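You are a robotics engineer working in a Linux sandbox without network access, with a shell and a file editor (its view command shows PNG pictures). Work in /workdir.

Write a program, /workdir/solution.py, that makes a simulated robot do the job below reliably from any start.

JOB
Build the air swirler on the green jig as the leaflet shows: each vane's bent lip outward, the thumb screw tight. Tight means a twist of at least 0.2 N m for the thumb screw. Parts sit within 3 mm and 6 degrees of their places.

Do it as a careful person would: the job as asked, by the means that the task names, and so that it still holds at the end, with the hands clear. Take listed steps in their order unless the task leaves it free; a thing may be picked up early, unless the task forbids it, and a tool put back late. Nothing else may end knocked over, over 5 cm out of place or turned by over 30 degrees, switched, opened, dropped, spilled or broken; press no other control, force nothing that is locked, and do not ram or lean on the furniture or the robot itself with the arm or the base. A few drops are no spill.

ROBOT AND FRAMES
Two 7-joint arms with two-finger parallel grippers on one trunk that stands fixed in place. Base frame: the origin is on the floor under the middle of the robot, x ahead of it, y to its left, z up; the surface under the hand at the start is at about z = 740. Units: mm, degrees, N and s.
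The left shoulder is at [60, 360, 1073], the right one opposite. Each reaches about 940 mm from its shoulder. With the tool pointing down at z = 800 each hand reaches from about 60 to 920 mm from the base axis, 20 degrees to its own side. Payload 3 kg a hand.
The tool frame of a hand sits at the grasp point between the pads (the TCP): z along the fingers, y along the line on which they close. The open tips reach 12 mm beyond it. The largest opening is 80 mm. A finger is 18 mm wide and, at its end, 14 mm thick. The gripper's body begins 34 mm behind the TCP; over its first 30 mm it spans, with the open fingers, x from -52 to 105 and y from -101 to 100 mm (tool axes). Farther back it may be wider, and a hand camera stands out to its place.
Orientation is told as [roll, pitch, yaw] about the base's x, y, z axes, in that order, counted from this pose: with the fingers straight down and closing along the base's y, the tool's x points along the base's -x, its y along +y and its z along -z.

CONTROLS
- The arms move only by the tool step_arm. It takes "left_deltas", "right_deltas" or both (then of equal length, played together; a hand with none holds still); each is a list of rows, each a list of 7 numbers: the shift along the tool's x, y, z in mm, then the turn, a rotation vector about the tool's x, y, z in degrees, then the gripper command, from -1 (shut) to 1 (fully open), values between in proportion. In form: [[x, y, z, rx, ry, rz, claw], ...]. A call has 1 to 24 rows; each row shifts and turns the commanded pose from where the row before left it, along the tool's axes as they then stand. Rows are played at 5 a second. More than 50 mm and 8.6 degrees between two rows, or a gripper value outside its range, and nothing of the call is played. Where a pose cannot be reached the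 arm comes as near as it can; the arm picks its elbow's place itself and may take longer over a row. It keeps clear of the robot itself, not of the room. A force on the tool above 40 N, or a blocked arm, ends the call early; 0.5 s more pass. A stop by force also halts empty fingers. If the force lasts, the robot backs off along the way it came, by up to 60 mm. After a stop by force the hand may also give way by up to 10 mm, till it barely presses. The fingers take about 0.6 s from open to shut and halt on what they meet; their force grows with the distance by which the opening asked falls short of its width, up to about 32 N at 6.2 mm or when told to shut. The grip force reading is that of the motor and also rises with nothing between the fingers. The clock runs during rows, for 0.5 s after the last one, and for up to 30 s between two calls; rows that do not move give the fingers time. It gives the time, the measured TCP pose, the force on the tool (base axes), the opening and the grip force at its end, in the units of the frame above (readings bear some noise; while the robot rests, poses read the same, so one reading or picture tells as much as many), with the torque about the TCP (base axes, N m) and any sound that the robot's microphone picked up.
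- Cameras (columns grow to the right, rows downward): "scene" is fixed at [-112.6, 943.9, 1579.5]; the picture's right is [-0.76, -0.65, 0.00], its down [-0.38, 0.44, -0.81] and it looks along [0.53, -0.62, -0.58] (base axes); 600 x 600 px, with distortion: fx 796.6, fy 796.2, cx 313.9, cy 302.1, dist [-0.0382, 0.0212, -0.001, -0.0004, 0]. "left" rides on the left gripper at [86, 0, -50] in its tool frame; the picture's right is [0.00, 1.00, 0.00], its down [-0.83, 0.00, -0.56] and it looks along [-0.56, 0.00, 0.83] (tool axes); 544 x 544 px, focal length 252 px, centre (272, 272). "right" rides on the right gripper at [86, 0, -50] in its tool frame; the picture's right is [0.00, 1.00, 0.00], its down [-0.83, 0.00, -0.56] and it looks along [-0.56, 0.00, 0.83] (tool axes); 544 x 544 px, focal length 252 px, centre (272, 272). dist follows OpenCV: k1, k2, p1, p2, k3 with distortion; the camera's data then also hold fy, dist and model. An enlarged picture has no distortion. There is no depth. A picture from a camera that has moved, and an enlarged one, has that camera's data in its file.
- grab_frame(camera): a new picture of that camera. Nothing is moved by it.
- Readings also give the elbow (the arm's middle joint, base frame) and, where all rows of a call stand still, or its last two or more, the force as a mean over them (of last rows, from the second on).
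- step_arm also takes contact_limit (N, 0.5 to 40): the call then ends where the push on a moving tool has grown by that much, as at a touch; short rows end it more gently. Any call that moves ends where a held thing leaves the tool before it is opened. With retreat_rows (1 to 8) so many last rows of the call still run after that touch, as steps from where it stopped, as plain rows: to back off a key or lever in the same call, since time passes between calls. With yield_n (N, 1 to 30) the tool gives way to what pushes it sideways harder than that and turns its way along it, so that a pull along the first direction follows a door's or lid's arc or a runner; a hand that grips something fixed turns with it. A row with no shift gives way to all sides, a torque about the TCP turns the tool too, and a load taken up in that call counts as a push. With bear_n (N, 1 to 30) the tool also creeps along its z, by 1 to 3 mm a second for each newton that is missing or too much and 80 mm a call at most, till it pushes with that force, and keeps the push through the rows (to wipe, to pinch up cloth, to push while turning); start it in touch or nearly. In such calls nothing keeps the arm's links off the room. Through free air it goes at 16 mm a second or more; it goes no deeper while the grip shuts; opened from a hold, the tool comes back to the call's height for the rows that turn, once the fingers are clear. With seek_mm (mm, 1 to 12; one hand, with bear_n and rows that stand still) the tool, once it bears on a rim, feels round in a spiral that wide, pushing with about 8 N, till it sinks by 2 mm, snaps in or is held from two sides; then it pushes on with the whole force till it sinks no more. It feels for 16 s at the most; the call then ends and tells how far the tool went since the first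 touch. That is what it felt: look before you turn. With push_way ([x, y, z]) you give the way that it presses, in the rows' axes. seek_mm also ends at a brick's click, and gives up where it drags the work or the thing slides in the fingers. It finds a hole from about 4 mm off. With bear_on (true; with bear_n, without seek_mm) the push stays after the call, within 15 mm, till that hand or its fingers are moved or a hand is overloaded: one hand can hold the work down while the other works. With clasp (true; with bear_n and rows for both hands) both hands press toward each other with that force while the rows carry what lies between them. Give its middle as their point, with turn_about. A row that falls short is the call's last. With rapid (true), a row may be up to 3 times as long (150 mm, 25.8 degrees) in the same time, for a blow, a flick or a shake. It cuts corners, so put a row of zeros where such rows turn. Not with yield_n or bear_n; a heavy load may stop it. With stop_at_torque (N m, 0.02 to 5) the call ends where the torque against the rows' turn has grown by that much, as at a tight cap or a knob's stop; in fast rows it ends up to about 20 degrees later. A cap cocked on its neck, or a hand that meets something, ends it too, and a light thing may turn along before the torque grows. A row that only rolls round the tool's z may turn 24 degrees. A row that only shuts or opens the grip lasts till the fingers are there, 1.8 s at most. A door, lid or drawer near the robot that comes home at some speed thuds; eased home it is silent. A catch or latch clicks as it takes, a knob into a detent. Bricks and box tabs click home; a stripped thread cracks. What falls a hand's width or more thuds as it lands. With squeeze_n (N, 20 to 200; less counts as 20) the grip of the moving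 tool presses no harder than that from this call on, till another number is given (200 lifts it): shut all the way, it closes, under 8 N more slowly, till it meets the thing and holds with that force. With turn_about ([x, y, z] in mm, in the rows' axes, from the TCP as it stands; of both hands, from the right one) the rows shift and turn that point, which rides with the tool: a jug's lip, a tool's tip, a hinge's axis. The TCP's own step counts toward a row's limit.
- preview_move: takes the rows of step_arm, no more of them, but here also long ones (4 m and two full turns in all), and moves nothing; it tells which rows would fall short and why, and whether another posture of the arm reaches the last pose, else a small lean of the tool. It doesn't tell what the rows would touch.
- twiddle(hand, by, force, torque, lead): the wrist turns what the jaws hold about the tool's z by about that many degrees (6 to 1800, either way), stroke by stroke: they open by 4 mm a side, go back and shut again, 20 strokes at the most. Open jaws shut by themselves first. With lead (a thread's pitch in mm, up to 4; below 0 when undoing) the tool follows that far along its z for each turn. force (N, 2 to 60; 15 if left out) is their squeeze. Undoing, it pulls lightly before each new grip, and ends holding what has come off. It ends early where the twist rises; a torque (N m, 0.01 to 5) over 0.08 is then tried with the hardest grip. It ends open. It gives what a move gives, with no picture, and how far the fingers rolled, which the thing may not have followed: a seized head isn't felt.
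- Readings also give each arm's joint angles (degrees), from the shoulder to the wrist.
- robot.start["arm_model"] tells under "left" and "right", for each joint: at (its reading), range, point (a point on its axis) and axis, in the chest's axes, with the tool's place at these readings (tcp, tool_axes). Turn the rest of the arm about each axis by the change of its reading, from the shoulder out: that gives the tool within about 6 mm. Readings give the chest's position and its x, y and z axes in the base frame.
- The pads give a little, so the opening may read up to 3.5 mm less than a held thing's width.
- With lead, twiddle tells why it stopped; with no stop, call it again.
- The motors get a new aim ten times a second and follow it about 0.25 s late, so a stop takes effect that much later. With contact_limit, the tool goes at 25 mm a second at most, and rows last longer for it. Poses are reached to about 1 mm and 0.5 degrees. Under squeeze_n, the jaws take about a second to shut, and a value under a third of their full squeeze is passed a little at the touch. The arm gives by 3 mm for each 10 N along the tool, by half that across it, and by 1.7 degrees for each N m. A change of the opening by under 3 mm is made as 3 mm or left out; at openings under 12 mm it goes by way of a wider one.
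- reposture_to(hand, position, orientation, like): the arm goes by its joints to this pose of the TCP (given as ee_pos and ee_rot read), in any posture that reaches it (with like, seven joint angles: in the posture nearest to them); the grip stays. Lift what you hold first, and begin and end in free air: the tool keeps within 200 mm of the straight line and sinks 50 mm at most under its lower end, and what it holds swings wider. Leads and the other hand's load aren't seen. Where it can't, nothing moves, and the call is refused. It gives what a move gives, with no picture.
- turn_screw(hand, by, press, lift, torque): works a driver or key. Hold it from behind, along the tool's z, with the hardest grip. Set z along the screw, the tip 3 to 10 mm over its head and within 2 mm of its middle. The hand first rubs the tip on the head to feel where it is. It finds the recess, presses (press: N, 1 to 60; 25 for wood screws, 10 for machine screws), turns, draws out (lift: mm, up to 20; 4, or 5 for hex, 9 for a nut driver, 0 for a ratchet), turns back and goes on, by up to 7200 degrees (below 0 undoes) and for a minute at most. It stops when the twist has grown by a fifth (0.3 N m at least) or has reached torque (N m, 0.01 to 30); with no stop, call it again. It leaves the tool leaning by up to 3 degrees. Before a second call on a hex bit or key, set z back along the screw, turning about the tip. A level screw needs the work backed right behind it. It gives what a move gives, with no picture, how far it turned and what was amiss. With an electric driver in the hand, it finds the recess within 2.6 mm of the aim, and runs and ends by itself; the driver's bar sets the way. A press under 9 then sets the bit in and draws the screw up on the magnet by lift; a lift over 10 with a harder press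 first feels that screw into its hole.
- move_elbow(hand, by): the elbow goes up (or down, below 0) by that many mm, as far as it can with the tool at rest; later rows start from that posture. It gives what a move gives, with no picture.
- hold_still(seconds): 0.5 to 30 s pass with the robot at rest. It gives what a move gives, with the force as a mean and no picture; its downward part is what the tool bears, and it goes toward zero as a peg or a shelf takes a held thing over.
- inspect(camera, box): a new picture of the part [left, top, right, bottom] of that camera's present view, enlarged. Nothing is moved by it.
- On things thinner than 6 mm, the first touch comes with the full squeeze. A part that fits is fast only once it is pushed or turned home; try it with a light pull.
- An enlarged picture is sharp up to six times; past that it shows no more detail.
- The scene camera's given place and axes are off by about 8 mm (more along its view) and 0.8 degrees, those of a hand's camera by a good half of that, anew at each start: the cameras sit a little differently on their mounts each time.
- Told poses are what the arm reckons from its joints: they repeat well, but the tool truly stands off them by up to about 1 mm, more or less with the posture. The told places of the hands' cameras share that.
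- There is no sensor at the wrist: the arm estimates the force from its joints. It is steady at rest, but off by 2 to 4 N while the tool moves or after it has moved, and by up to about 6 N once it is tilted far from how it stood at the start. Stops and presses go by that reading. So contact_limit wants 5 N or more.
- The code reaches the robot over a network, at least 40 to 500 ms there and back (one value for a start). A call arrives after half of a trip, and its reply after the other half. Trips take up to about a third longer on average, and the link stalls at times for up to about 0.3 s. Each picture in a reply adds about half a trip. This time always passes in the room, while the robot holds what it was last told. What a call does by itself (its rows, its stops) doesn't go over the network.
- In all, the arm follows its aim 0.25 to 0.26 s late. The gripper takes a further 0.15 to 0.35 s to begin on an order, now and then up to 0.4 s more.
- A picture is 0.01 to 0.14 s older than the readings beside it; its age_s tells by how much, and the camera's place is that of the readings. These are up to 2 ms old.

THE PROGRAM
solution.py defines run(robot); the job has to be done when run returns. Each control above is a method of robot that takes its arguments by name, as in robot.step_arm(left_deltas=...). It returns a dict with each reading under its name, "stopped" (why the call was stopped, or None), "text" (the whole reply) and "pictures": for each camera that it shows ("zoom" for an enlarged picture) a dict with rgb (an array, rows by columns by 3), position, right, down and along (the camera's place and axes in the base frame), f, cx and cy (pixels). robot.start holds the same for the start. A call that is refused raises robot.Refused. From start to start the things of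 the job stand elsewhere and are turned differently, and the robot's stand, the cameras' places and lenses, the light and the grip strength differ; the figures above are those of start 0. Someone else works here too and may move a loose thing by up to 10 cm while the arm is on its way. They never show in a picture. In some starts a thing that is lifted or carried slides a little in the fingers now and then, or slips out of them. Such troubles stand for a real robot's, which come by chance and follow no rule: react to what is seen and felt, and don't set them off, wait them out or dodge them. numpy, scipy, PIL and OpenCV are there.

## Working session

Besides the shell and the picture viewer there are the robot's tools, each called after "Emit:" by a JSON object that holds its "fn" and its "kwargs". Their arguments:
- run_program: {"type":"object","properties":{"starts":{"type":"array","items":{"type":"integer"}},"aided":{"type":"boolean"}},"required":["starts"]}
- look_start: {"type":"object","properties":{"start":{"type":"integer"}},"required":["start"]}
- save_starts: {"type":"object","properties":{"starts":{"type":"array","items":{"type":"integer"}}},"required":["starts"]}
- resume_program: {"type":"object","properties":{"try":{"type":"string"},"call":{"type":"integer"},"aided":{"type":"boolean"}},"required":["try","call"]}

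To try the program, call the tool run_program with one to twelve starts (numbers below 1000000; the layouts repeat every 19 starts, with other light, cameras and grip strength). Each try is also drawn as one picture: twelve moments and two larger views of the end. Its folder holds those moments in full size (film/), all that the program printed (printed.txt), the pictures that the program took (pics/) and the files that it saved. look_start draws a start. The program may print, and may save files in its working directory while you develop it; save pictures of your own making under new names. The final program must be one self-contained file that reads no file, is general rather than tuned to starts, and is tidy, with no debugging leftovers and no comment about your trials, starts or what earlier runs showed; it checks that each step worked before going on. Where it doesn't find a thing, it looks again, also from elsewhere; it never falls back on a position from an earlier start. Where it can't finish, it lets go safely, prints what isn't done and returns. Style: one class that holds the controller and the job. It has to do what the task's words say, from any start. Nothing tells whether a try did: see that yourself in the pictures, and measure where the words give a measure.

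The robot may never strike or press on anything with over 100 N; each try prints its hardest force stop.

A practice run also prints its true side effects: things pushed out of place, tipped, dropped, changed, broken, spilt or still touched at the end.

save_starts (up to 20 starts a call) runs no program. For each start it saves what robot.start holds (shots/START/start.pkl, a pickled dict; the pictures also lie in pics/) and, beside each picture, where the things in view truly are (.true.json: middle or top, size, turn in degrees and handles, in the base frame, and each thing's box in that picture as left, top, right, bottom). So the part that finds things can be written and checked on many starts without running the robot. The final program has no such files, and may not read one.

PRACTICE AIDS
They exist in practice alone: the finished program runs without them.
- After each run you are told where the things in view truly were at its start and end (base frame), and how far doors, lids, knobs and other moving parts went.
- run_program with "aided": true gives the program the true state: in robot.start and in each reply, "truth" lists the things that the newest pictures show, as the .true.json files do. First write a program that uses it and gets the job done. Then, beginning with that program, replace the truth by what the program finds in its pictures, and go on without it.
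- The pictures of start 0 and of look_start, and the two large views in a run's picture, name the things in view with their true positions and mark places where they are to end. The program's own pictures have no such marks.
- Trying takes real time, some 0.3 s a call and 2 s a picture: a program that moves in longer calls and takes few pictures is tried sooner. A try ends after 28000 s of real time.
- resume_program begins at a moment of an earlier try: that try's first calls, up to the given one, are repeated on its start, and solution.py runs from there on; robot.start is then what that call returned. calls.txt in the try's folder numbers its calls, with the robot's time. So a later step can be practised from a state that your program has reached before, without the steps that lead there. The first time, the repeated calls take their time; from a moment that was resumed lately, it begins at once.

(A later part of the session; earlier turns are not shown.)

```bash
cd /workdir; ls; ls src dev | head -100; wc -l src/*; cat dev/build.sh; cat dev/harness.py
```

```text
dev
mont.py
pics
runs
shots
solution.py
src
start0
dev:
ba.py
ba3.pkl
base.py
build.sh
c1.py
c2.py
c3.py
c4.py
c5.py
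c6.py
c7.py
c8.py
collect.py
core.py
e1.py
e2.py
e3.py
e4.py
e_tmp.py
ed.py
exp.py
g1.py
g2.py
g3.py
g4.py
g5.py
g6.py
g7.py
h1.py
h2.py
harness.py
jigs.py
l1.py
l2.py
l3.py
l4.py
l5.py
l6.py
l7.py
m1.py
m2.py
mk.sh
sim.py
src_v1
t1.py
t2.py
t3.py
tile.py
util.py

src:
00_head.py
05_shapes.py
10_models.py
12_grips.py
15_vision.py
17_survey.py
18_locate.py
20_motion.py
25_pictures.py
30_world.py
40_handling.py
50_job.py
   81 src/00_head.py
  146 src/05_shapes.py
   84 src/10_models.py
   90 src/12_grips.py
  132 src/15_vision.py
   90 src/17_survey.py
  140 src/18_locate.py
  146 src/20_motion.py
   23 src/25_pictures.py
  219 src/30_world.py
  402 src/40_handling.py
  263 src/50_job.py
 1816 total
cd /workdir; cat src/[0-8]*.py dev/harness.py > solution.py; if [ -n "$1" ]; then echo "RESUME = '/workdir/runs/$1.pkl'" >> solution.py; else echo "RESUME = None" >> solution.py; fi; python3 -c "compile(open('solution.py').read(),'s','exec')"


import pickle, time, traceback
np.set_printoptions(suppress=True, linewidth=200)
LOG = open('log.txt', 'w'); N = [0]; CALLS = [0]; JOB = [None]; LIMIT = [1500]; TAG = ['']
def X6(P): return ' '.join('%.1f' % a for a in np.r_[P[:3, 3], rotation_vector(P)])
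def log(*a): print('%5.0f c%d' % (JOB[0].reading.get('time_s', 0), CALLS[0]), *a, file=LOG, flush=True)
def brief(a):
    if isinstance(a, np.ndarray) and a.shape == (4, 4): return '<%.0f %.0f %.0f h%.0f l%.0f>' % (*a[:3, 3], heading(a), min(lean(a), 180 - lean(a)))
    if isinstance(a, np.ndarray): return str(a.round(1)) if a.size < 8 else '[..]'
    if isinstance(a, SimpleNamespace): return 'grip' + brief(a.pose) if hasattr(a, 'dip') else 'view'
    if isinstance(a, (tuple, list)): return '(' + ' '.join(map(brief, a)) + ')' if len(a) < 7 else '[%d]' % len(a)
    return str(a)
def dump(j):
    d = {k: v for k, v in vars(j).items() if k not in ('robot', 'reading', 'models')}
    d['bins'] = {k: m for k, m in j.models.items() if k.startswith('bin')}; d['ever'] = {k: np.packbits(v) for k, v in j.ever.items()}
    d['lens'] = {h: {**j.lens[h], 'rgb': np.zeros((544, 1))} for h in HANDS}; d['N'] = N[0]
    d['start'] = {k: v for k, v in j.robot.start.items() if k not in ('pictures', 'truth')}
    pickle.dump(d, open('s%d.pkl' % CALLS[0], 'wb'))
def restore(robot, path):
    d = pickle.load(open(path, 'rb')); robot.start['pictures'] = d['lens']
    for k, v in d.pop('start').items(): robot.start.setdefault(k, v)
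    j = SwirlerJob(robot); j.models.update(d.pop('bins')); N[0] = d.pop('N'); CALLS[0] = int(path.split('/s')[-1][:-4])
    d['ever'] = {k: np.unpackbits(v)[:CELLS[..., 0].size].reshape(CELLS.shape[:2]).astype(bool) for k, v in d['ever'].items()}
    d.setdefault('checked', {'survey'}); d['grip'] = d['grip'] if isinstance(d.get('grip'), dict) else {}
    vars(j).update(d); return j
def wrap(name):
    f = getattr(SwirlerJob, name)
    def g(self, *a, **k):
        if name == 'next_step':
            if self.reading['time_s'] > LIMIT[0]: raise KeyError('time')
            dump(self); return f(self)
        log('>', name, *map(brief, a)); t = time.process_time()
        try: r = f(self, *a, **k)
        except Exception as e: log('!', name, repr(e)); raise
        t = time.process_time() - t
        if r is not None or t > 8: log('<', name, brief(r), 'cpu %.1f' % t)
        return r
    setattr(SwirlerJob, name, g)
for _n in 'next_step calibrate survey find_comb take seat lower bring plan_laying locate hand_over show lay set_aside make_room fetch_early unseat_vane check_vanes lose tighten drag'.split():
    if hasattr(SwirlerJob, _n): wrap(_n)
_call = SwirlerJob.call; DROP = [0, 1]; RNG = [None]; TRAVEL = [0]
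_travel = SwirlerJob.travel
def travel(self, *a, **k):
    TRAVEL[0] += 1
    try: return _travel(self, *a, **k)
    finally: TRAVEL[0] -= 1
SwirlerJob.travel = travel
_best = best_pose
def best_pose(views, name, model, *a):
    pose, q = _best(views, name, model, *a); log('  best v%d' % views[0].n, name, 'q%.2f' % q, brief(placed(pose, model.middle)), X6(pose))
    for view in views: paint(view, model, pose, view.around, q)
    return pose, q
def paint(view, model, pose, around, q):
    for p in project(view, seen_edges(view, model, pose, around)[:, :3]): cv2.circle(view.drawn, tuple(np.round(p * 16).astype(int).tolist()), 12, (0, 255, 0) if q > .5 else (255, 0, 255), -1, cv2.LINE_AA, 4)
    cv2.imwrite('v%03d.jpg' % view.n, view.drawn[..., ::-1])
def call(self, control, **k):
    h = 'left' if 'left_deltas' in k else 'right'
    if DROP[0] and control == 'step_arm' and len(k) == 1 and self.on(h) and TRAVEL[0] and len(k[h + '_deltas']) > 6 and RNG[0].random() < DROP[0] * (1 if self.on(h)[0] in VANES else DROP[1]) * (0.3 if self.grip[h].dip else 1):
        rows = k[h + '_deltas']; n = RNG[0].integers(0, len(rows) - 2); wide = min(1., (self.grip[h].width + 14) / 40 - 1)
        rows = rows[:n] + [r[:6] + [wide] for r in rows[n:n + 2]] + [[0] * 6 + [wide]]
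        _call(self, control, **{h + '_deltas': rows[:24]}); r = _call(self, control, **{h + '_deltas': [[0] * 6 + [-1.]] * 3}); CALLS[0] += 2
        log('DROPPED', self.on(h)[0], brief(self.tool(h))); return {**r, 'stopped': 'dropped'}
    if self.reading['time_s'] > LIMIT[0] + 150: raise KeyError('time')
    r = _call(self, control, **k); CALLS[0] += 1
    if control == 'reposture_to': log('  joints', r[k['hand'] + '_joint angles'])
    if r.get('stopped') or 'out of reach' in r['text'] or 'bear_n' in k or control not in ('step_arm', 'inspect', 'grab_frame'):
        log('  call', control, str(r.get('stopped'))[:90], '|', ' '.join(l for l in r['text'].split('\n') if not l.startswith(('left_', 'right_', 'chest', 'time_s', 'left joints allow', 'right joints allow', 'stopped')))[:300])
    if 'contact_limit' in k and len(next(v for n, v in k.items() if 'deltas' in n)) > 6:
        h = 'left' if 'left_deltas' in k else 'right'; log('  eased', brief(self.tool(h)[:3, 3]), 'F', self.force(h), 'open', self.opening(h))
    if control == 'step_arm' and self.claw[h] == -1 and not np.any(np.abs(np.array(k[h + '_deltas'])[:, :6]) > 1e-6) and len(k) == 1: log('  shut', h, self.opening(h))
    return r
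SwirlerJob.call = call
_offset = SwirlerJob.offset
def offset(self, *a):
    r = _offset(self, *a); log('  offset', r.round(2)); return r
SwirlerJob.offset = offset
_view = SwirlerJob.as_view
def as_view(self, *a):
    v = _view(self, *a); N[0] += 1; v.n = N[0]; v.drawn = v.rgb.copy()
    d = {k: x for k, x in vars(v).items() if k not in ('cache', 'drawn', 'around')}
    pickle.dump((d, dict(place=self.place, models={k: m for k, m in self.models.items() if k.startswith('bin')}, read={k: x for k, x in self.reading.items() if k != 'pictures'})), open('v%03d.pkl' % v.n, 'wb'))
    cv2.imwrite('v%03d.jpg' % v.n, v.drawn[..., ::-1]); return v
SwirlerJob.as_view = as_view
_fit = SwirlerJob.fit
def fit(self, view, name, start, *a, **k):
    pose, q = _fit(self, view, name, start, *a, **k)
    log('  fit v%d' % view.n, name, 'q%.2f' % q, 'd', X6(inv(start) @ pose), brief(pose))
    paint(view, self.models[name], pose, self.in_the_way(view, name), q)
    return pose, q
SwirlerJob.fit = fit
_mount = find_mount
def find_mount(views):
    m, q = _mount(views); log('  mount q%.2f' % q, X6(inv(MOUNT) @ m)); return m, q
def go(job):
    RNG[0] = np.random.default_rng(int(abs(job.reading['left_ee_pos'][0] * 1000 + job.reading['right_ee_pos'][1] * 77)))
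    try:
        job.build(); log('END'); print('END', job.reading['time_s'])
    except Exception as e:
        log(traceback.format_exc()); print('CRASH', repr(e))
def run(robot):
    JOB[0] = restore(robot, RESUME) if RESUME else SwirlerJob(robot); go(JOB[0])
```

```bash
cd /workdir; cat src/00_head.py src/05_shapes.py src/10_models.py src/12_grips.py
```

```text
"""Builds the air swirler on the green jig: back plate, six vanes, shroud plate, flame cone, thumb screw.

Poses are 4 x 4 matrices in the base frame; lengths are in mm and angles in degrees.
"""
import collections
import functools
import itertools
import math
import re
from types import SimpleNamespace

import cv2
import numpy as np
from scipy import ndimage
from scipy.sparse.csgraph import shortest_path
from scipy.spatial import ConvexHull
from scipy.spatial.transform import Rotation

HANDS = ("left", "right")
OTHER = {"left": "right", "right": "left"}
inv = np.linalg.inv
norm = np.linalg.norm


def shift(x=0.0, y=0.0, z=0.0):
    pose = np.eye(4)
    pose[:3, 3] = x, y, z
    return pose


def turn(x=0.0, y=0.0, z=0.0):
    """The pose that turns by a rotation vector."""
    pose = np.eye(4)
    pose[:3, :3] = cv2.Rodrigues(np.radians([float(x), float(y), float(z)]))[0]
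    return pose


def frame(x_axis, y_axis, z_axis, origin):
    pose = np.eye(4)
    pose[:3] = np.column_stack([x_axis, y_axis, z_axis, origin])
    return pose


def placed(pose, points):
    return np.asarray(points, float) @ pose[:3, :3].T + pose[:3, 3]


def unit(vectors):
    vectors = np.asarray(vectors, float)
    return vectors / np.maximum(norm(vectors, axis=-1, keepdims=True), 1e-9)


def rotation_vector(pose):
    return Rotation.from_matrix(pose[:3, :3]).as_rotvec(degrees=True)


def heading(pose):
    return math.degrees(math.atan2(pose[1, 0], pose[0, 0]))


def angle_between(first, second):
    return math.degrees(math.acos(np.clip(np.dot(first, second), -1, 1)))


def lean(tool):
    return angle_between(tool[:3, 2], [0, 0, -1])


def tilt_and_yaw(pose):
    """A tool's orientation as a yaw of the pose that points down, and the level rotation vector that follows it."""
    axis = np.cross([0, 0, -1], pose[:3, 2])
    tilt = unit(axis) * math.degrees(math.atan2(norm(axis), -pose[2, 2]))
    return tilt, heading(turn(*-tilt) @ pose @ inv(DOWN))


def wrapped(angle, period=360.0):
    return (angle + period / 2) % period - period / 2


DOWN = turn(y=180)
MOUNT = frame([0, 1, 0], [-0.8265, 0, -0.5629], [-0.5629, 0, 0.8265], [86, 0, -50.2])


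# ------------------------------------------------------------------------------------------------ shapes
# An edge sample is a row of: point, direction along the edge, direction toward its brighter side (zero: either).

def line(start, end, count, brighter=(0, 0, 0)):
    start, end = np.array(start, float), np.array(end, float)
    points = start + (end - start) * ((np.arange(count) + 0.5) / count)[:, None]
    return np.hstack([points, np.tile([*unit(end - start), *brighter], (count, 1))])


def ring(radius, z, count):
    angles = (np.arange(count) + 0.5) * 2 * np.pi / count
    return np.column_stack([radius * np.cos(angles), radius * np.sin(angles), np.full(count, float(z))])


def circle(radius, z, count, inside):
    """Edge samples round a disc that is brighter (inside 1) or darker (-1) than its surroundings."""
    out = ring(1.0, 0.0, count)
    return np.hstack([ring(radius, z, count), np.cross([0, 0, 1], out), -inside * out])


def oblong(length, width, z, counts, inside):
    x, y = length / 2, width / 2
    return np.vstack([line([0.4 - x, side * y, z], [x - 0.4, side * y, z], counts[0], [0, -side * inside, 0])
                      for side in (-1, 1)]
                     + [line([side * x, 0.6 - y, z], [side * x, y - 0.6, z], counts[1], [-side * inside, 0, 0])
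                        for side in (-1, 1)])


def carried(pose, edges):
    return np.hstack([placed(pose, edges[:, :3]), edges[:, 3:6] @ pose[:3, :3].T, edges[:, 6:] @ pose[:3, :3].T])


def sixfold(*edges):
    return np.vstack([carried(turn(z=60 * k), np.vstack(edges)) for k in range(6)])


def corners(xs, ys, zs):
    return np.stack(np.meshgrid(xs, ys, zs, indexing="ij"), -1).reshape(-1, 3).astype(float)


def solid(*points):
    """The convex hull of points: its planes, and its edges with the two faces that meet there."""
    hull = ConvexHull(np.vstack(points))
    ends, faces = [], []
    for i, j in np.ndindex(hull.neighbors.shape):
        k = hull.neighbors[i, j]
        if i < k and hull.equations[i, :3] @ hull.equations[k, :3] < 0.9999:
            ends.append(hull.points[np.delete(hull.simplices[i], j)])
            faces.append(hull.equations[[i, k]])
    return SimpleNamespace(planes=np.unique(hull.equations.round(4), axis=0), ends=np.array(ends),
                           faces=np.array(faces), points=hull.points[hull.vertices],
                           triangles=hull.points[hull.simplices], normals=hull.equations[:, :3])


def lathed(*profile, at=np.eye(4), sides=36):
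    return solid(*[placed(at, ring(radius, z, sides)) for radius, z in profile])


def distance(part, points):
    """About how far points lie outside a solid."""
    return (points @ part.planes[:, :3].T + part.planes[:, 3]).max(1)


def along_edges(ends, spacing):
    """Points spaced along straight edges, and the edges' directions there."""
    ways = ends[:, 1] - ends[:, 0]
    counts = np.maximum(1, np.round(norm(ways, axis=1) / spacing)).astype(int)
    index = np.repeat(np.arange(len(counts)), counts)
    shares = (np.arange(len(index)) - np.repeat(np.cumsum(counts) - counts, counts) + 0.5) / counts[index]
    return ends[index, 0] + ways[index] * shares[:, None], unit(ways[index])


def skin(solids, spacing):
    """Points spread over the surfaces of solids."""
    found = []
    for part in solids:
        grid = corners(*[np.linspace(low, high, math.ceil((high - low) / spacing) + 1)
                         for low, high in zip(part.points.min(0), part.points.max(0))])
        depth = distance(part, grid)
        found += [part.points, grid[(depth < 0.02) & (depth > -0.6 * spacing)]]
        if len(part.ends) < 40:
            found.append(along_edges(part.ends, spacing)[0])
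    return np.vstack(found)


def facets(solids, count):
    """Points spread evenly over the free surface of solids, and the normals there, as long as the area each stands for."""
    triangles = np.vstack([part.triangles for part in solids])
    normals = np.vstack([part.normals for part in solids])
    areas = np.cumsum(norm(np.cross(triangles[:, 1] - triangles[:, 0], triangles[:, 2] - triangles[:, 0]), axis=1)) / 2
    shares = (np.arange(count) + 0.5) / count * areas[-1]
    index = np.searchsorted(areas, shares)
    before = np.r_[0, areas][index]
    far, side = np.sqrt((shares - before) / (areas[index] - before)), np.arange(count) * 0.618034 % 1
    points = np.einsum("nk,nkd->nd", np.column_stack([1 - far, far * side, far * (1 - side)]), triangles[index])
    free = np.all([distance(part, points + 0.2 * normals[index]) > 0 for part in solids], axis=0)
    return points[free], normals[index][free] * areas[-1] / count


def creases(solids, spacing):
    """Edge samples along the edges of solids, except where they join."""
    found = []
    for part in solids:
        points, along = along_edges(part.ends, spacing)
        free = np.all([distance(other, points) > 0.25 for other in solids if other is not part], axis=0)
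        found.append(np.hstack([points, along, 0 * along])[free])
    return np.vstack(found)


def shape(solids, *marks, tint="light", outline=None, axis=None, grain=6.0):
    """A thing's solids and the edges that show on it.

    Its outline counts too if that is told as brighter (1) or either (0); a round thing has an axis.
    """
    points = skin(solids, grain)
    middle = (points.min(0) + points.max(0)) / 2
    return SimpleNamespace(solids=solids, marks=np.vstack([np.zeros((0, 9)), *marks]), tint=tint, outline=outline,
                           axis=axis, points=points, middle=middle, radius=norm(points - middle, axis=1).max())


def crosses(solids, starts, ends, slack=0.0):
    """Which of the straight lines pass through one of the solids, grown by slack."""
    hit = np.zeros(len(starts), bool)
    for part in solids:
        depth = starts @ part.planes[:, :3].T + part.planes[:, 3] - slack
        rate = (ends - starts) @ part.planes[:, :3].T
        share = -depth / np.where(np.abs(rate) < 1e-9, 1e-9, rate)
        enter = np.where(rate < -1e-9, share, 0).max(1)
        leave = np.where(rate >= -1e-9, share, 1).min(1)
        hit |= np.maximum(enter, 0) < np.minimum(leave, 1)
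    return hit


def outline_edges(model, eye):
    """Edge samples along the outline of a shape as it is seen from a point."""
    found = []
    for part in model.solids:
        front = part.faces[..., :3] @ eye + part.faces[..., 3] > 0
        points, along = along_edges(part.ends[front[:, 0] != front[:, 1]], 1.5)
        out = unit(np.cross(along, points - eye))
        out *= np.sign(np.sum(out * (points - part.points.mean(0)), axis=1))[:, None]
        free = ~crosses(model.solids, eye + 3 * (points + 0.5 * out - eye), eye)
        found.append(np.hstack([points, along, -model.outline * out])[free])
    return np.vstack(found)


# ------------------------------------------------------------------------------------------------ the things
# Each has its origin under its middle, but a vane at the root of its lower tab, with x toward the lip,
# and the screw in the middle of its head, with x toward the tip.

TABLE = 740.0
PLATE_SLOTS = [turn(z=18 + 60 * k) @ shift(41.28, 0, 10) @ turn(z=52) for k in range(6)]
COMB_SLOTS = [shift(36.1 * (k - 2.5), 0, 11) @ turn(z=90) for k in range(6)]
VANE_SOLIDS = [
    solid(corners([-14.85, 12.3], [-1.5, 1.5], [0, 35.6])),
    solid(placed(shift(12.26) @ turn(z=32.1), corners([0, 11.1], [-1.5, 1.5], [0, 35.6]))),
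    solid(corners([-5.05, 5.05], [-1.5, 1.5], [35.6, 40.7]), corners([-3.9, 3.9], [-0.45, 0.45], [43.0])),
    solid(corners([-10, 10], [-1.5, 1.5], [-6.1, 0]), corners([-9.2, 9.2], [-0.7, 0.7], [-7.4]))]
TO_TIP = turn(y=90)
MODELS = {
    "jig": shape(
        [solid(corners([-70.4, 70.4], [-75.5, 75.5], [0, 9.3]), corners([-67.9, 67.9], [-73, 73], [11.9])),
         *[lathed((3.5, 12), (3.5, 19), (2.15, 21.4), at=shift(y=y), sides=12) for y in (-56.3, 56.3)]],
        *[carried(shift(x, y), circle(4.49, 12.25, 16, 1)) for x in (-61.3, 61.3) for y in (-66.33, 66.33)],
        *[carried(shift(y=y), circle(2.15, 21.43, 8, 1)) for y in (-56.3, 56.3)],
        oblong(140.76, 150.94, 9.3, (10, 10), 0), grain=15),
    "back plate": shape(
        [lathed((65.5, 0), (65.5, 10)), lathed((13.1, 10), (13.1, 46.5)), lathed((9, 46), (9, 62), (7.2, 65.5))],
        circle(65.5, 10, 90, 1), circle(4.31, 63.8, 12, -1),
        sixfold(carried(shift(56.39), circle(3.95, 10, 14, -1)),
                carried(PLATE_SLOTS[0], oblong(21.0, 3.68, 0, (5, 1), -1))), grain=8),
    "shroud plate": shape(
        [lathed((65.45, 0), (65.45, 2.3)), lathed((15, 2.3), (15, 14))],
        circle(65.45, 2.3, 90, 1), circle(9.55, 12.17, 20, -1),
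        sixfold(carried(turn(z=2.04) @ shift(24.15), circle(5.39, 2.3, 12, -1)),
                carried(PLATE_SLOTS[0], oblong(12.86, 5.03, -7.7, (4, 2), -1))), grain=8),
    "comb": shape([solid(corners([-108.4, 108.4], [-26.25, 26.25], [0, 11]))],
                  oblong(216.8, 52.5, 11, (45, 16), 1), grain=12),
    "vane": shape(VANE_SOLIDS, creases(VANE_SOLIDS, 1.0), grain=4),
    "flame cone": shape([lathed((14.6, 5), (24.13, 11.9), (24.13, 21.15)), lathed((14.6, 0), (14.6, 5.1))],
                        circle(24.13, 21.15, 60, 0), circle(22, 21.15, 50, 0), outline=0, axis=2),
    "thumb screw": shape(
        [lathed((13.2, -6.5), (14, -5.7), (14, 5.2), (13.2, 6), at=TO_TIP), lathed((7.8, 5.9), (7.8, 15.4), at=TO_TIP),
         lathed((3.8, 15), (3.8, 35.5), (2.3, 37.6), at=TO_TIP)], tint="warm", outline=1, axis=0),
    "swirler": shape([lathed((68, 12), (68, 64)), lathed((26, 64), (26, 96))], grain=12),
    "block": shape([solid(corners([-22, 22], [-22, 22], [0, 29]))], oblong(44, 44, 29, (14, 14), 1), grain=12),
    "leaflet": shape(
        [solid(corners([0, 193], [-210, 210], [0]), corners([0], [-210, 210], [4]),
               corners([193], [-210, 210], [268]))],
        line([0, -205, 4], [0, 205, 4], 60, [1, 0, 1]),
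        *[line([0, y, 4], [58, y, 83], 14, [0, -y, 0]) for y in (-210, 210)], grain=60)}


@functools.lru_cache(maxsize=64)
def gripper(opening):
    """The hand in the tool frame, at an opening."""
    half = opening / 2
    fingers = []
    for side in (-1, 1):
        def band(x, inner, outer, z):
            return corners([-x, x], [side * (half + inner), side * (half + outer)], [z])
        fingers += [solid(band(9.2, 0, 14.5, -6), band(9.2, 0, 14.5, 9.5), band(7, 0, 14.5, 12)),
                    solid(band(9.2, 8, 15, -6), band(12, 17, 27, -24), band(12, 17, 28, -36))]
    body = [solid(corners([-30, 30], [-102, 102], [-100, -33])), solid(corners([-54, 90], [-24, 24], [-100, -70])),
            solid(corners([-54, -25], [-24, 24], [-70, -43])),
            solid(placed(MOUNT, corners([-25, 25], [-23, 23], [-27, 1]))), lathed((52, -280), (52, -100), sides=12)]
    model = shape(fingers + body, grain=40)
    model.points = np.vstack([skin(fingers, 3.0), skin(body[:4], 9.0), skin(body[4:], 25.0)])
    model.in_view = shape(fingers + body[:1], grain=40)
    return model


def finger_marks(opening):
    """The edges that show on the fingers, in the frame in which the hand's camera is told to sit."""
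    marks = []
    for side in (-1, 1):
        def edge(start, end, count, brighter):
            start, end = [(x, side * (opening / 2 + y), z) for x, y, z in (start, end)]
            return line(start, end, count, np.multiply(brighter, [1, side, 1]))
        marks += [edge((9.23, 9.43, -4), (9.23, 9.43, 7.5), 12, (0, 1, 0)),
                  edge((7.15, 2, 10.65), (7.15, 8, 10.65), 5, (0, 0, 1)),
                  edge((7.15, 10.6, 10.65), (7.15, 13.2, 10.65), 3, (0, 0, -1)),
                  edge((9.13, 14.45, -4), (9.13, 14.37, 7.5), 10, (0, -1, 0)),
                  edge((-7, 8.03, -6.64), (7, 8.03, -6.64), 10, (0, 1, 0)),
                  edge((-8.7, 1.5, -6.04), (-8.7, 7, -6.04), 6, (-1, 0, 0)),
                  edge((9.83, 16.84, -9), (9.83, 22.79, -18), 8, (0, -1, 0)),
                  edge((-9.01, 8.95, -8), (-9.01, 13.2, -16), 8, (0, 1, 0))]
    return SimpleNamespace(solids=[], marks=carried(inv(MOUNT), np.vstack(marks)), tint="light", outline=None, axis=None)


def grips(point, spins, tilts, width, opening, floor=-math.inf, within=np.eye(4), dip=0.0, cost=0.0):
    """Ways to hold a thing: the tool's poses in its frame, with the pads' middle at a point or raised off a floor.

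    The point and the floor are told within a frame on the thing. With a dip the fingers feel their way further down.
    """
    found = []
    for spin, tilt in itertools.product(spins, tilts):
        pose = shift(*point) @ turn(z=spin) @ DOWN @ turn(y=tilt) @ shift(z=-3.25)
        lowest = placed(pose, [[-7, 0, 12], [7, 0, 12], [-9.2, 0, 9.5], [9.2, 0, 9.5]])[:, 2].min()
        found.append(SimpleNamespace(pose=within @ shift(z=max(0.0, floor - lowest)) @ pose, width=width,
                                     opening=opening, dip=dip, cost=cost))
    return found


def edge_grips(lying, places):
    """Ways to pinch a vane that lies in this pose by its edges, at places along the x axis."""
    points, found = placed(lying, MODELS["vane"].points), []
    for x in places:
        across, floor = points[np.abs(points[:, 0] - x) < 8, 1], points[:, 2].min()
        found += grips((x, (across.min() + across.max()) / 2, floor), (0, 180), (0, 12, -12, 24, -24, 36, -36),
                       np.ptp(across), round(np.ptp(across) + 7), floor + 2.4, inv(lying), dip=7)
    return found


VANES = [f"vane {k + 1}" for k in range(6)]
ALL_ROUND = range(0, 360, 15)
LEANS = (0, 15, -15, 22, -22, 30, -30, 37, 45)
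LIP_UP, LIP_DOWN = shift(z=1.5) @ turn(x=90), shift(z=3.8) @ turn(x=-90) @ turn(z=-9)
UPSIDE_DOWN = shift(z=21.15) @ turn(x=180)

# The grips by which the parts go into their seats, and those by which the screw is turned.
GRIPS = {
    "back plate": grips((0, 0, 35.8), ALL_ROUND, (0, 10, -10, 20, -20, 30), 26.2, 46),
    "shroud plate": grips((0, 0, 12), ALL_ROUND, (0, 10, -10, 20), 30, 48, floor=3.9),
    "flame cone": grips((0, 0, 16.5), ALL_ROUND, LEANS, 48.3, 64),
    "thumb screw": grips((0, 0, 0), (180,), (45, 55), 28, 42),
    **dict.fromkeys(VANES, [
        grip for spin, way in ((0, 1), (180, -1))
        for tilt, x, z in [(-16, 2, 35), (-8, 0.3, 32)] + [(tilt, -1.5, 29.5) for tilt in (-32, -24, 0, 8, 16, 24, 32, 40)]
        for grip in grips((x, 0, z), [spin], [way * tilt], 3, 15)])}
TURNING_GRIPS = grips((0, 0, 4.5), ALL_ROUND, (0,), 28, 42)

# The grips for parts that lie awkwardly, and the poses in which parts rest on the table.
LOOSE_GRIPS = {
    "back plate": GRIPS["back plate"],
    "shroud plate": GRIPS["shroud plate"],
    "flame cone": (GRIPS["flame cone"] + grips((0, 0, 18), np.arange(0, 360, 5), (34, 38, 42), 48.3, 60)
                   + grips((0, 0, 5), ALL_ROUND, LEANS + (-45,), 48.3, 60, 2.4, inv(UPSIDE_DOWN))),
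    "thumb screw": [grip for roll in range(0, 360, 30) for grip in (
        grips((0, 0, 0), (0, 180), LEANS, 28, 40, within=turn(x=roll))
        + grips((15.5, 0, 0), (90, 270), (0, 15, -15), 44, 58, within=turn(x=roll))
        + grips((7.5, 0, 0), (0,), (45,), 28, 40, within=turn(x=roll))
        + grips((7.5, 0, 0), (180,), (-45,), 28, 40, within=turn(x=roll)))]
    + grips((0, 0, 1), (12, -12, 24, -24, 168, -168, 156, -156), LEANS, 30.4, 44, cost=25)
    + grips((15.5, 0, 0), (90, 270), LEANS[3:], 44, 58),
    **dict.fromkeys(VANES, [grip for lying in (LIP_UP, LIP_DOWN) for grip in (
        edge_grips(turn(z=90 * np.sign(lying[2, 1])) @ lying, (6, 12, 18, 28)) + edge_grips(lying, (0, 20.5)))])}
RESTS = {
    "back plate": [np.eye(4)], "shroud plate": [np.eye(4)], "flame cone": [np.eye(4), UPSIDE_DOWN],
    "thumb screw": [shift(z=13.7) @ turn(x=roll) for roll in range(0, 360, 30)],
    **dict.fromkeys(VANES, [LIP_UP, LIP_DOWN])}

# Where a part goes: what it sits on and its possible poses there; and from how high that guides it.
SEATS = {
    "back plate": [("jig", shift(z=12) @ turn(z=30 + 60 * k)) for k in range(6)],
    "shroud plate": [("back plate", shift(z=47.3) @ turn(z=60 * k)) for k in range(6)],
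    "flame cone": [("shroud plate", shift(z=13.7) @ turn(z=spin)) for spin in ALL_ROUND],
    "thumb screw": [("flame cone", shift(z=36.2) @ turn(z=spin) @ TO_TIP) for spin in ALL_ROUND],
    **dict.fromkeys(VANES, [("comb", slot @ turn(z=spin)) for slot in COMB_SLOTS for spin in (0, 180)]
                    + [("back plate", slot) for slot in PLATE_SLOTS])}
ENTRY = {"back plate": 9.5, "shroud plate": 18.2, "flame cone": 4.5, "thumb screw": 14.5, **dict.fromkeys(VANES, 7.4)}
SWAYS = [shift(z=-5) @ turn(x=angle) @ shift(z=5) for angle in (0, 4, -4)]
THREAD_LEAD, THREAD_TRAVEL = 1.25, 7.7
TWIST, TIGHT = 0.35, 0.25

STANDOFF = shift(z=-75)
HIGH = 1050.0
WORK_ZONE = -485.0, 565.0
PARKED = {"left": shift(420, 480, HIGH) @ DOWN, "right": shift(420, -480, HIGH) @ DOWN}
LOOKOUTS = [(hand, shift(x, y, HIGH) @ DOWN) for hand, x, y in (
    ("left", 520, 380), ("left", 720, 380), ("left", 720, 110), ("left", 520, 110),
    ("right", 520, -330), ("right", 720, -330), ("right", 720, -90), ("right", 520, -90))]
MORE_LOOKOUTS = [(hand, shift(x, side * y, HIGH) @ turn(z=side * yaw) @ DOWN)
                 for x, y, yaw in ((400, 240, 0), (780, 230, 0), (620, 0, 60), (620, 420, -70), (620, 520, 0))
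                 for hand, side in (("left", 1), ("right", -1))]
VIEWPOINTS = [shift(x, y, 205) @ turn(y=-pitch) @ DOWN for x, y, pitch in (
    (-70, 0, 0), (0, 140, 0), (70, 0, 0), (0, -140, 0), (-70, 130, 0), (-70, -130, 0), (20, 0, 20), (0, 140, 20),
    (0, -140, 20), (-140, 0, 20), (-110, 150, 20), (-110, -150, 20))]
```

```bash
cd /workdir; cat src/20_motion.py src/25_pictures.py src/30_world.py
```

```text
class SwirlerJob:
    """The controller of both arms and the job that they do."""

    def __init__(self, robot):
        self.robot = robot
        self.reading = dict(robot.start)
        self.claw = {hand: 1.0 for hand in HANDS}
        self.aim = {hand: self.tool(hand) for hand in HANDS}
        self.arm = {hand: self.read_arm_model(hand) for hand in HANDS}
        self.lens = robot.start["pictures"]
        self.mount = {hand: MOUNT for hand in HANDS}
        self.models = {**MODELS, **{name: MODELS["vane"] for name in VANES}}
        self.place = {}
        self.ever = {kind: np.zeros(CELLS.shape[:2], bool) for kind in ("bare", "blue", "yellow")}
        self.grip = {}
        self.lost = {}
        self.misses = collections.Counter()
        self.checked = set()

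    # ---------------------------------------------------------------- kinematics

    def read_arm_model(self, hand):
        model = self.robot.start["arm_model"][hand]
        chest = frame(*self.robot.start["chest axes"], self.robot.start["chest position"])
        return SimpleNamespace(
            at=np.array(model["at"]), limits=np.array(model["range"]), points=placed(chest, model["point"]),
            axes=unit(np.array(model["axis"]) @ chest[:3, :3].T),
            tool=chest @ frame(*unit(model["tool_axes"]), model["tcp"]),
            side=1.0 if hand == "left" else -1.0)

    def forward(self, hand, joints):
        """The tool's pose at these joint angles, and its Jacobian per degree."""
        arm = self.arm[hand]
        rot, offset = np.eye(3), np.zeros(3)
        axes, points = np.empty((7, 3)), np.empty((7, 3))
        for i, angle in enumerate(np.radians(joints - arm.at)):
            axes[i], points[i] = rot @ arm.axes[i], rot @ arm.points[i] + offset
            rot = rot @ cv2.Rodrigues(arm.axes[i] * angle)[0]
            offset = points[i] - rot @ arm.points[i]
        pose = frame(*rot.T, offset) @ arm.tool
        return pose, np.vstack([np.radians(np.cross(axes, pose[:3, 3] - points).T), axes.T])

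    def rough_posture(self, hand, pose):
        """A first guess at the joint angles for a pose, and at the mm of reach left over."""
        arm = self.arm[hand]
        wrist = placed(pose, [0, 0, -207]) - arm.points[0]
        azimuth = math.degrees(math.atan2(wrist[1], wrist[0]))
        middle = arm.limits[6].mean()
        roll = middle + wrapped(arm.side * (tilt_and_yaw(pose)[1] - azimuth) - middle)
        return (np.array([-arm.side * azimuth, 35, 0, 90, 0, 55, roll]),
                719 - math.hypot(norm(wrist[:2]) - 88, wrist[2]))

    def strain(self, hand, pose):
        """How awkward a pose is for the arm; infinite if it is plainly out of reach."""
        joints, spare = self.rough_posture(hand, pose)
        if spare < -15 or lean(pose) > 62:
            return math.inf
        roll = joints[6] - self.arm[hand].limits[6].mean()
        return 0.3 * max(0.0, 35 - spare) + (roll / 55) ** 2 + 0.25 * lean(pose)

    def posture(self, hand, pose):
        """The elbow-up joint angles for a pose and the mm of reach left over; no angles if it is out of reach."""
        arm = self.arm[hand]
        joints, spare = self.rough_posture(hand, pose)
        if spare < -25:
            return None, spare
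        free, upright = [0, 1, 3, 4, 5, 6], joints.copy()
        for _ in range(25):
            now, jacobian = self.forward(hand, joints)
            error = np.r_[pose[:3, 3] - now[:3, 3], np.degrees(cv2.Rodrigues(pose[:3, :3] @ now[:3, :3].T)[0][:, 0])]
            if norm(error) < 0.3:
                break
            step = np.linalg.lstsq(jacobian[:, free], error, rcond=1e-4)[0]
            joints[free] += step * min(1.0, 25 / np.abs(step).max())
            joints[3] = max(joints[3], 28.0)
        else:
            return None, min(spare, -1.0)
        spare = 719.3 - math.sqrt(326.6 ** 2 + 392.8 ** 2 + 2 * 326.6 * 392.8 * math.cos(math.radians(joints[3] - 26.8)))
        inside = all(np.all((angles > arm.limits[:, 0] + 6) & (angles < arm.limits[:, 1] - 6)) for angles in (joints, upright))
        return (joints if inside and joints[5] > 10 and abs(joints[4]) < 100 else None), spare

    def reaches(self, hand, pose, spare=3.0):
        joints, left_over = self.posture(hand, pose)
        return joints is not None and left_over >= spare

    # ---------------------------------------------------------------- controls

    def call(self, control, **arguments):
        reply = getattr(self.robot, control)(**arguments)
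        if "time_s" in reply:
            self.reading = reply
        return reply

    def tool(self, hand):
        pose = shift(*self.reading[hand + "_ee_pos"])
        pose[:3, :3] = Rotation.from_euler("xyz", self.reading[hand + "_ee_rot"], degrees=True).as_matrix()
        return pose @ DOWN

    def opening(self, hand):
        return self.reading[hand + "_opening"]

    def force(self, hand):
        return np.array(self.reading.get(hand + "_mean force", self.reading[hand + "_ft_force"]))

    def path(self, hand, start, goal, stride, swing):
        """Poses along the straight line, with the wrist rolling the way that its joint range allows."""
        (first_tilt, first_yaw), (last_tilt, last_yaw) = tilt_and_yaw(start), tilt_and_yaw(goal)
        first, last = self.rough_posture(hand, start)[0], self.rough_posture(hand, goal)[0]
        roll = wrapped(last_yaw - first_yaw)
        if abs(roll) > 15:
            wrist = self.reading[hand + "_joint angles"][6]
            wrist += wrapped(first[6] - wrist)
            roll += 360 * round((self.arm[hand].side * (last[6] - wrist - last[0] + first[0]) - roll) / 360)
        way = goal[:3, 3] - start[:3, 3]
        swept = math.hypot(norm(last_tilt - first_tilt), roll) if lean(start) + lean(goal) < 10 else norm(last_tilt - first_tilt) + abs(roll)
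        count = max(1, math.ceil(max(norm(way) / stride, swept / swing)))
        return [shift(*start[:3, 3] + way * share) @ turn(*first_tilt + (last_tilt - first_tilt) * share)
                @ turn(z=first_yaw + roll * share) @ DOWN for share in np.arange(1, count + 1) / count]

    def play(self, hand, poses, **options):
        """Plays the poses as rows; False if the call was stopped or fell short."""
        rows, last = [], self.aim[hand]
        for pose in poses:
            step = inv(last) @ pose
            rows.append([*map(float, step[:3, 3]), *map(float, rotation_vector(step)), self.claw[hand]])
            last = pose
        for i in range(0, len(rows), 24):
            reply = self.call("step_arm", **{hand + "_deltas": rows[i:i + 24]}, **options)
            if reply["stopped"] or "out of reach" in reply["text"]:
                self.aim[hand] = self.tool(hand)
                return False
        self.aim[hand] = last
        return True

    def move(self, hand, *goals, stride=45.0, swing=8.0, rest=2, **options):
        poses, start = [], self.aim[hand]
        for goal in goals:
            poses += self.path(hand, start, goal, stride, swing)
            start = goal
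        return self.play(hand, poses + [start] * rest, **options)

    def set_opening(self, hand, opening, rest=1, **options):
        self.claw[hand] = float(np.clip(opening / 40 - 1, -1, 1))
        return self.play(hand, [self.aim[hand]] * (1 + rest), **options)

    # ---------------------------------------------------------------- pictures

    def as_view(self, picture, hand):
        tool = self.tool(hand)
        return SimpleNamespace(
            rgb=np.asarray(picture["rgb"]), f=picture["f"], centre=np.array([picture["cx"], picture["cy"]]) - 0.5,
            hand=hand, tool=tool, camera=tool @ self.mount[hand], opening=self.opening(hand), cache={})

    def snap(self, hand):
        return self.as_view(self.call("grab_frame", camera=hand)["pictures"][hand], hand)

    def zoom(self, hand, points):
        """An enlarged picture that just holds these points."""
        lens = self.lens[hand]
        local = placed(inv(self.tool(hand) @ self.mount[hand]), points)
        pixels = local[:, :2] / np.maximum(local[:, 2:], 10) * lens["f"] + [lens["cx"], lens["cy"]]
        size = lens["rgb"].shape[0]
        low, high = np.clip(pixels.min(0), 0, size), np.clip(pixels.max(0), 0, size)
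        side = int(np.clip((high - low).max() + 8, size / 6, size - 2))
        corner = np.clip(np.round((low + high - side) / 2), 0, size - side).astype(int).tolist()
        reply = self.call("inspect", camera=hand, box=[*corner, corner[0] + side, corner[1] + side])
        return self.as_view(reply["pictures"]["zoom"], hand)

    # ---------------------------------------------------------------- what stands where

    def pose(self, name):
        """The pose of a thing; each has its place in the base frame (None), on another thing or in a hand."""
        if name is None:
            return np.eye(4)
        if name in HANDS:
            return self.tool(name)
        base, relative = self.place[name]
        return self.pose(base) @ relative

    def put(self, name, base, pose):
        self.place[name] = base, inv(self.pose(base)) @ pose

    def update(self, name, seen):
        """Moves a thing's known pose level to where it was seen."""
        known = self.pose(name)
        about = shift(*known[:3, 3])
        level = shift(*(seen - known)[:2, 3]) @ about @ turn(z=heading(seen @ inv(known))) @ inv(about)
        self.put(name, self.place[name][0], level @ known)

    def lose(self, name):
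        """Forgets a thing's place, and that of what it bears, and notes where to search."""
        for rider in self.on(name):
            self.lose(rider)
        self.lost[name] = self.pose(name)
        del self.place[name]

    def on(self, base):
        return [name for name, (under, _) in self.place.items() if under == base]

    def things(self, *skip):
        return [(self.models[name], self.pose(name)) for name in self.place if name not in skip]

    def free_seats(self, name):
        """The (base, pose on it) pairs where a part can go now."""
        taken = [self.place[other] for other in VANES if other != name and other in self.place]
        return [(base, relative) for base, relative in SEATS[name]
                if base in ("jig", "comb") or base in self.place and self.place[base][0] is not None
                if not any(base == under and norm((relative - slot)[:3, 3]) < 1 for under, slot in taken)]

    def clear(self, points, things, margin, floor=TABLE):
        """Whether points keep that far from the table and the things."""
        if points[:, 2].min() < floor + margin:
            return False
        for model, pose in things:
            near = points[norm(points - placed(pose, model.middle), axis=1) < model.radius + margin]
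            if len(near) and any(distance(part, placed(inv(pose), near)).min() < margin for part in model.solids):
                return False
        return True

    def free_spots(self, near, radius, *skip):
        """Points on the table with bare room all round, the nearest first."""
        bare = ndimage.distance_transform_edt(self.ever["bare"])[::15, ::15] * CELL > radius
        room = np.vstack([ring(size, 3, 24) for size in np.linspace(0, radius + 10, 6)])
        things = self.things(*skip)
        spots = sorted(CELLS[::15, ::15][bare] - [0, 0, 6], key=lambda spot: norm(spot[:2] - near[:2]))
        return (spot for spot in spots if self.clear(room + spot, things, 2.5))

    # ---------------------------------------------------------------- seeing

    def in_the_way(self, view, name):
        """All that may hide a thing in a picture."""
        other = OTHER[view.hand]
        return self.things(name) + [(gripper(round(view.opening)).in_view, view.tool),
                                    (gripper(round(self.opening(other))).in_view, self.tool(other))]

    def fit(self, view, name, start, spread, span=0.0, swing=0.0, step=2.0, plane=None, axes=np.eye(4)):
        """The pose near start at which a thing fits a picture best, and how well it does."""
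        model, around = self.models[name], self.in_the_way(view, name)
        if span or swing:
            plane = shift(*start[:3, 3]) if plane is None else plane
            start = sweep(view, model, start, plane, span, swing, step, around)
        return refine([(view, model)], start, spread, around=around, axes=axes)

    def sighting(self, view, name, span=5.0, swing=4.0):
        """Where a picture shows a thing that should stand as before, or None."""
        swing *= name != "flame cone"
        pose, quality = self.fit(view, name, self.pose(name), [4, 4, 0.8, 0.3, 0.3, 3], span, swing, 1.5)
        if quality < (0.45 if name in VANES + ["thumb screw"] else 0.6):
            return None
        self.update(name, pose)
        return pose

    def close_up(self, hand, *names, margin=8.0):
        points = np.vstack([placed(self.pose(name), self.models[name].points) for name in names])
        return self.zoom(hand, (points[:, None] + corners(*[[-margin, margin]] * 2, [0])).reshape(-1, 3))

    def calibrate(self, hand):
        """Finds how the hand's camera really sits, from close pictures of the fingers."""
        for pitch in (25, 0, 40):
            self.travel(hand, shift(*PARKED[hand][:3, 3]) @ turn(y=pitch) @ DOWN)
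            views = []
            for opening, spans in ((3, [(-22, 22)]), (80, [(-64, -36), (36, 64)])):
                self.set_opening(hand, opening)
                views += [self.zoom(hand, placed(self.tool(hand), corners([-9, 9], span, [-16, 16]))) for span in spans]
            mount, quality = find_mount(views)
            if quality > 0.8:
                self.mount[hand] = mount
                return
        raise RuntimeError(f"the {hand} camera could not be calibrated")

    def identify(self, hand, name, guess):
        """Checks a guess in a close picture and notes the thing's place if it is right."""
        model = self.models[name]
        if name == "leaflet":
            view = self.zoom(hand, placed(guess, corners([-20, 60], [-240, 240], [0, 60])))
        else:
            size = norm(model.points[:, :2], axis=1).max() + 14
            view = self.zoom(hand, placed(guess, np.vstack([ring(size, 0, 12), ring(size / 2, 45, 4)])))
        span, swing, step = {"leaflet": (36, 3, 3), "jig": (12, 8, 2), "comb": (24, 10, 3), "block": (24, 45, 3),
                             "flame cone": (20, 0, 2), "thumb screw": (24, 180, 3)}.get(name, (12, 30, 2))
        pose, quality = self.fit(view, name, guess, [5, 5, 0.8, 0.3, 0.3, 4], span, swing, step)
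        if quality < {"leaflet": 0.8, "thumb screw": 0.5}.get(name, 0.65):
            return False
        self.put(name, None, guess)
        self.update(name, pose)
        if name == "comb":
            self.count_vanes(view)
        return True

    def count_vanes(self, view):
        """Turns the comb's frame so that its vanes' lips point the way that they do in the picture."""
        if not any(name in self.place or name in self.lost for name in VANES):
            for name, slot in zip(VANES, COMB_SLOTS):
                self.place[name] = "comb", slot
        comb, scores = self.pose("comb"), []
        for spin in (0, 180):
            self.put("comb", None, comb @ turn(z=spin))
            scores.append(sum(self.fit(view, name, self.pose(name), [0.5] * 6)[1] for name in self.on("comb")))
        self.put("comb", None, comb @ turn(z=180 * int(np.argmax(scores))))

    def look_out(self, hand, pose, names):
        """Looks over the table from a pose; gives those of the things that it didn't find."""
        self.travel_open(hand, pose, 80)
        mask = colour_map(self.snap(hand))
        for kind in self.ever:
            self.ever[kind] |= mask[kind]
        return [name for name in names
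                if not any(self.vacant(guess) and self.identify(hand, name, guess) for guess in guesses(name, mask))]

    def vacant(self, pose):
        """Whether no large thing is known to stand there."""
        point = [[*pose[:2, 3], TABLE + 1.5]]
        known = self.things("jig", *self.on("comb") * ("comb" not in self.place))
        return all(distance(model.solids[0], placed(inv(where), point))[0] > 0
                   for model, where in known if model.radius > 50)

    def survey(self):
        missing = ["leaflet", "jig", "back plate", "shroud plate", "comb", "flame cone", "thumb screw", "block"]
        for hand, pose in LOOKOUTS:
            missing = self.look_out(hand, pose, missing)
        for cells in patches((self.ever["blue"] | self.ever["yellow"]) & ~self.ever["bare"], 6000):
            name = f"bin {len(self.place)}"
            rim = cv2.boxPoints(cv2.minAreaRect(cells[:, :2].astype("f4")))
            self.models[name] = shape([solid([[*corner, z] for corner in rim for z in (TABLE, TABLE + 125)])], grain=60)
            self.put(name, None, np.eye(4))
        for hand, pose in MORE_LOOKOUTS:
            if set(missing) - {"block"} and self.reaches(hand, pose):
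                missing = self.look_out(hand, pose, missing)
        if set(missing) - {"block"}:
            raise RuntimeError("not found: " + ", ".join(missing))

    def find_comb(self):
        """Searches the table for the comb when it isn't where it was, from nearby first."""
        last = self.pose("comb")
        lookouts = sorted(LOOKOUTS + MORE_LOOKOUTS,
                          key=lambda lookout: norm((placed(lookout[1], [-40, 0, 0]) - last[:3, 3])[:2]))
        for hand, pose in lookouts:
            self.put("comb", None, shift(z=-500) @ last)
            if self.reaches(hand, pose) and not self.look_out(hand, pose, ["comb"]):
                return
        self.put("comb", None, last)
        raise RuntimeError("the comb was not found again")

    def views_round(self, name, centre, radius):
        """Pictures of a round patch from several sides, by the hand that reaches it best."""
        things, points = self.things(), gripper(80).points
        stands = {hand: [shift(*centre[:2], TABLE) @ pose for pose in VIEWPOINTS] for hand in HANDS}
        fine = {hand: [WORK_ZONE[0] < pose[1, 3] < WORK_ZONE[1] and self.reaches(hand, pose, 8)
                       and self.clear(placed(pose, points), things, 15) for pose in stands[hand]] for hand in HANDS}
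        hand = max(HANDS, key=lambda hand: (fine[hand][:4].count(True), sum(fine[hand]), -self.tool(hand)[2, 3]))
        views = []
        for pose in list(itertools.compress(stands[hand], fine[hand]))[:4]:
            self.travel_open(hand, pose, 80)
            views.append(self.zoom(hand, np.vstack([ring(radius, z, 12) for z in (-15, 15)]) + centre))
            views[-1].around = self.in_the_way(views[-1], name)
        return views

    def locate(self, name):
        """Finds a lost part wherever and however it lies, searching outward from where it was last."""
        model, last = self.models[name], self.lost[name]
        below = np.r_[placed(last, model.middle)[:2], TABLE + 20]
        further = sorted(corners([430, 620, 810], np.arange(-420, 600, 180), below[2:]), key=lambda p: norm(p - below))
        for centre in [below, below, *further]:
            seats = {tuple(pose[:3, 3].round()): pose for pose in (self.pose(base) @ seat for base, seat in self.free_seats(name))}
            hints = [last] + [pose for point, pose in seats.items() if norm(point[:2] - centre[:2]) < 90]
            for radius, search in ((140, 126), (model.radius + 22, 18)):
                views = self.views_round(name, centre, radius)
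                pose, quality = best_pose(views, name, model, centre, search, hints) if len(views) > 1 else (None, 0)
                if quality < 0.3:
                    break
                centre, hints = placed(pose, model.middle), [pose]
            if quality > 0.45:
                del self.lost[name]
                return self.settle(name, pose)
        raise RuntimeError(f"the {name} was not found again")

    def settle(self, name, pose):
        """Notes a part's place: in a seat if it sits in one, else loose."""
        model = self.models[name]
        for base, relative in self.free_seats(name):
            apart, turned = mismatch(model, self.pose(base) @ relative, pose)
            if apart < 2.8 and turned < (20 if base == "comb" else 5.5):
                self.place[name] = base, relative
                return
        resting = rested(name, pose, self.things(name), 4, 2.5)
        self.put(name, None, pose if resting is None else resting)
```

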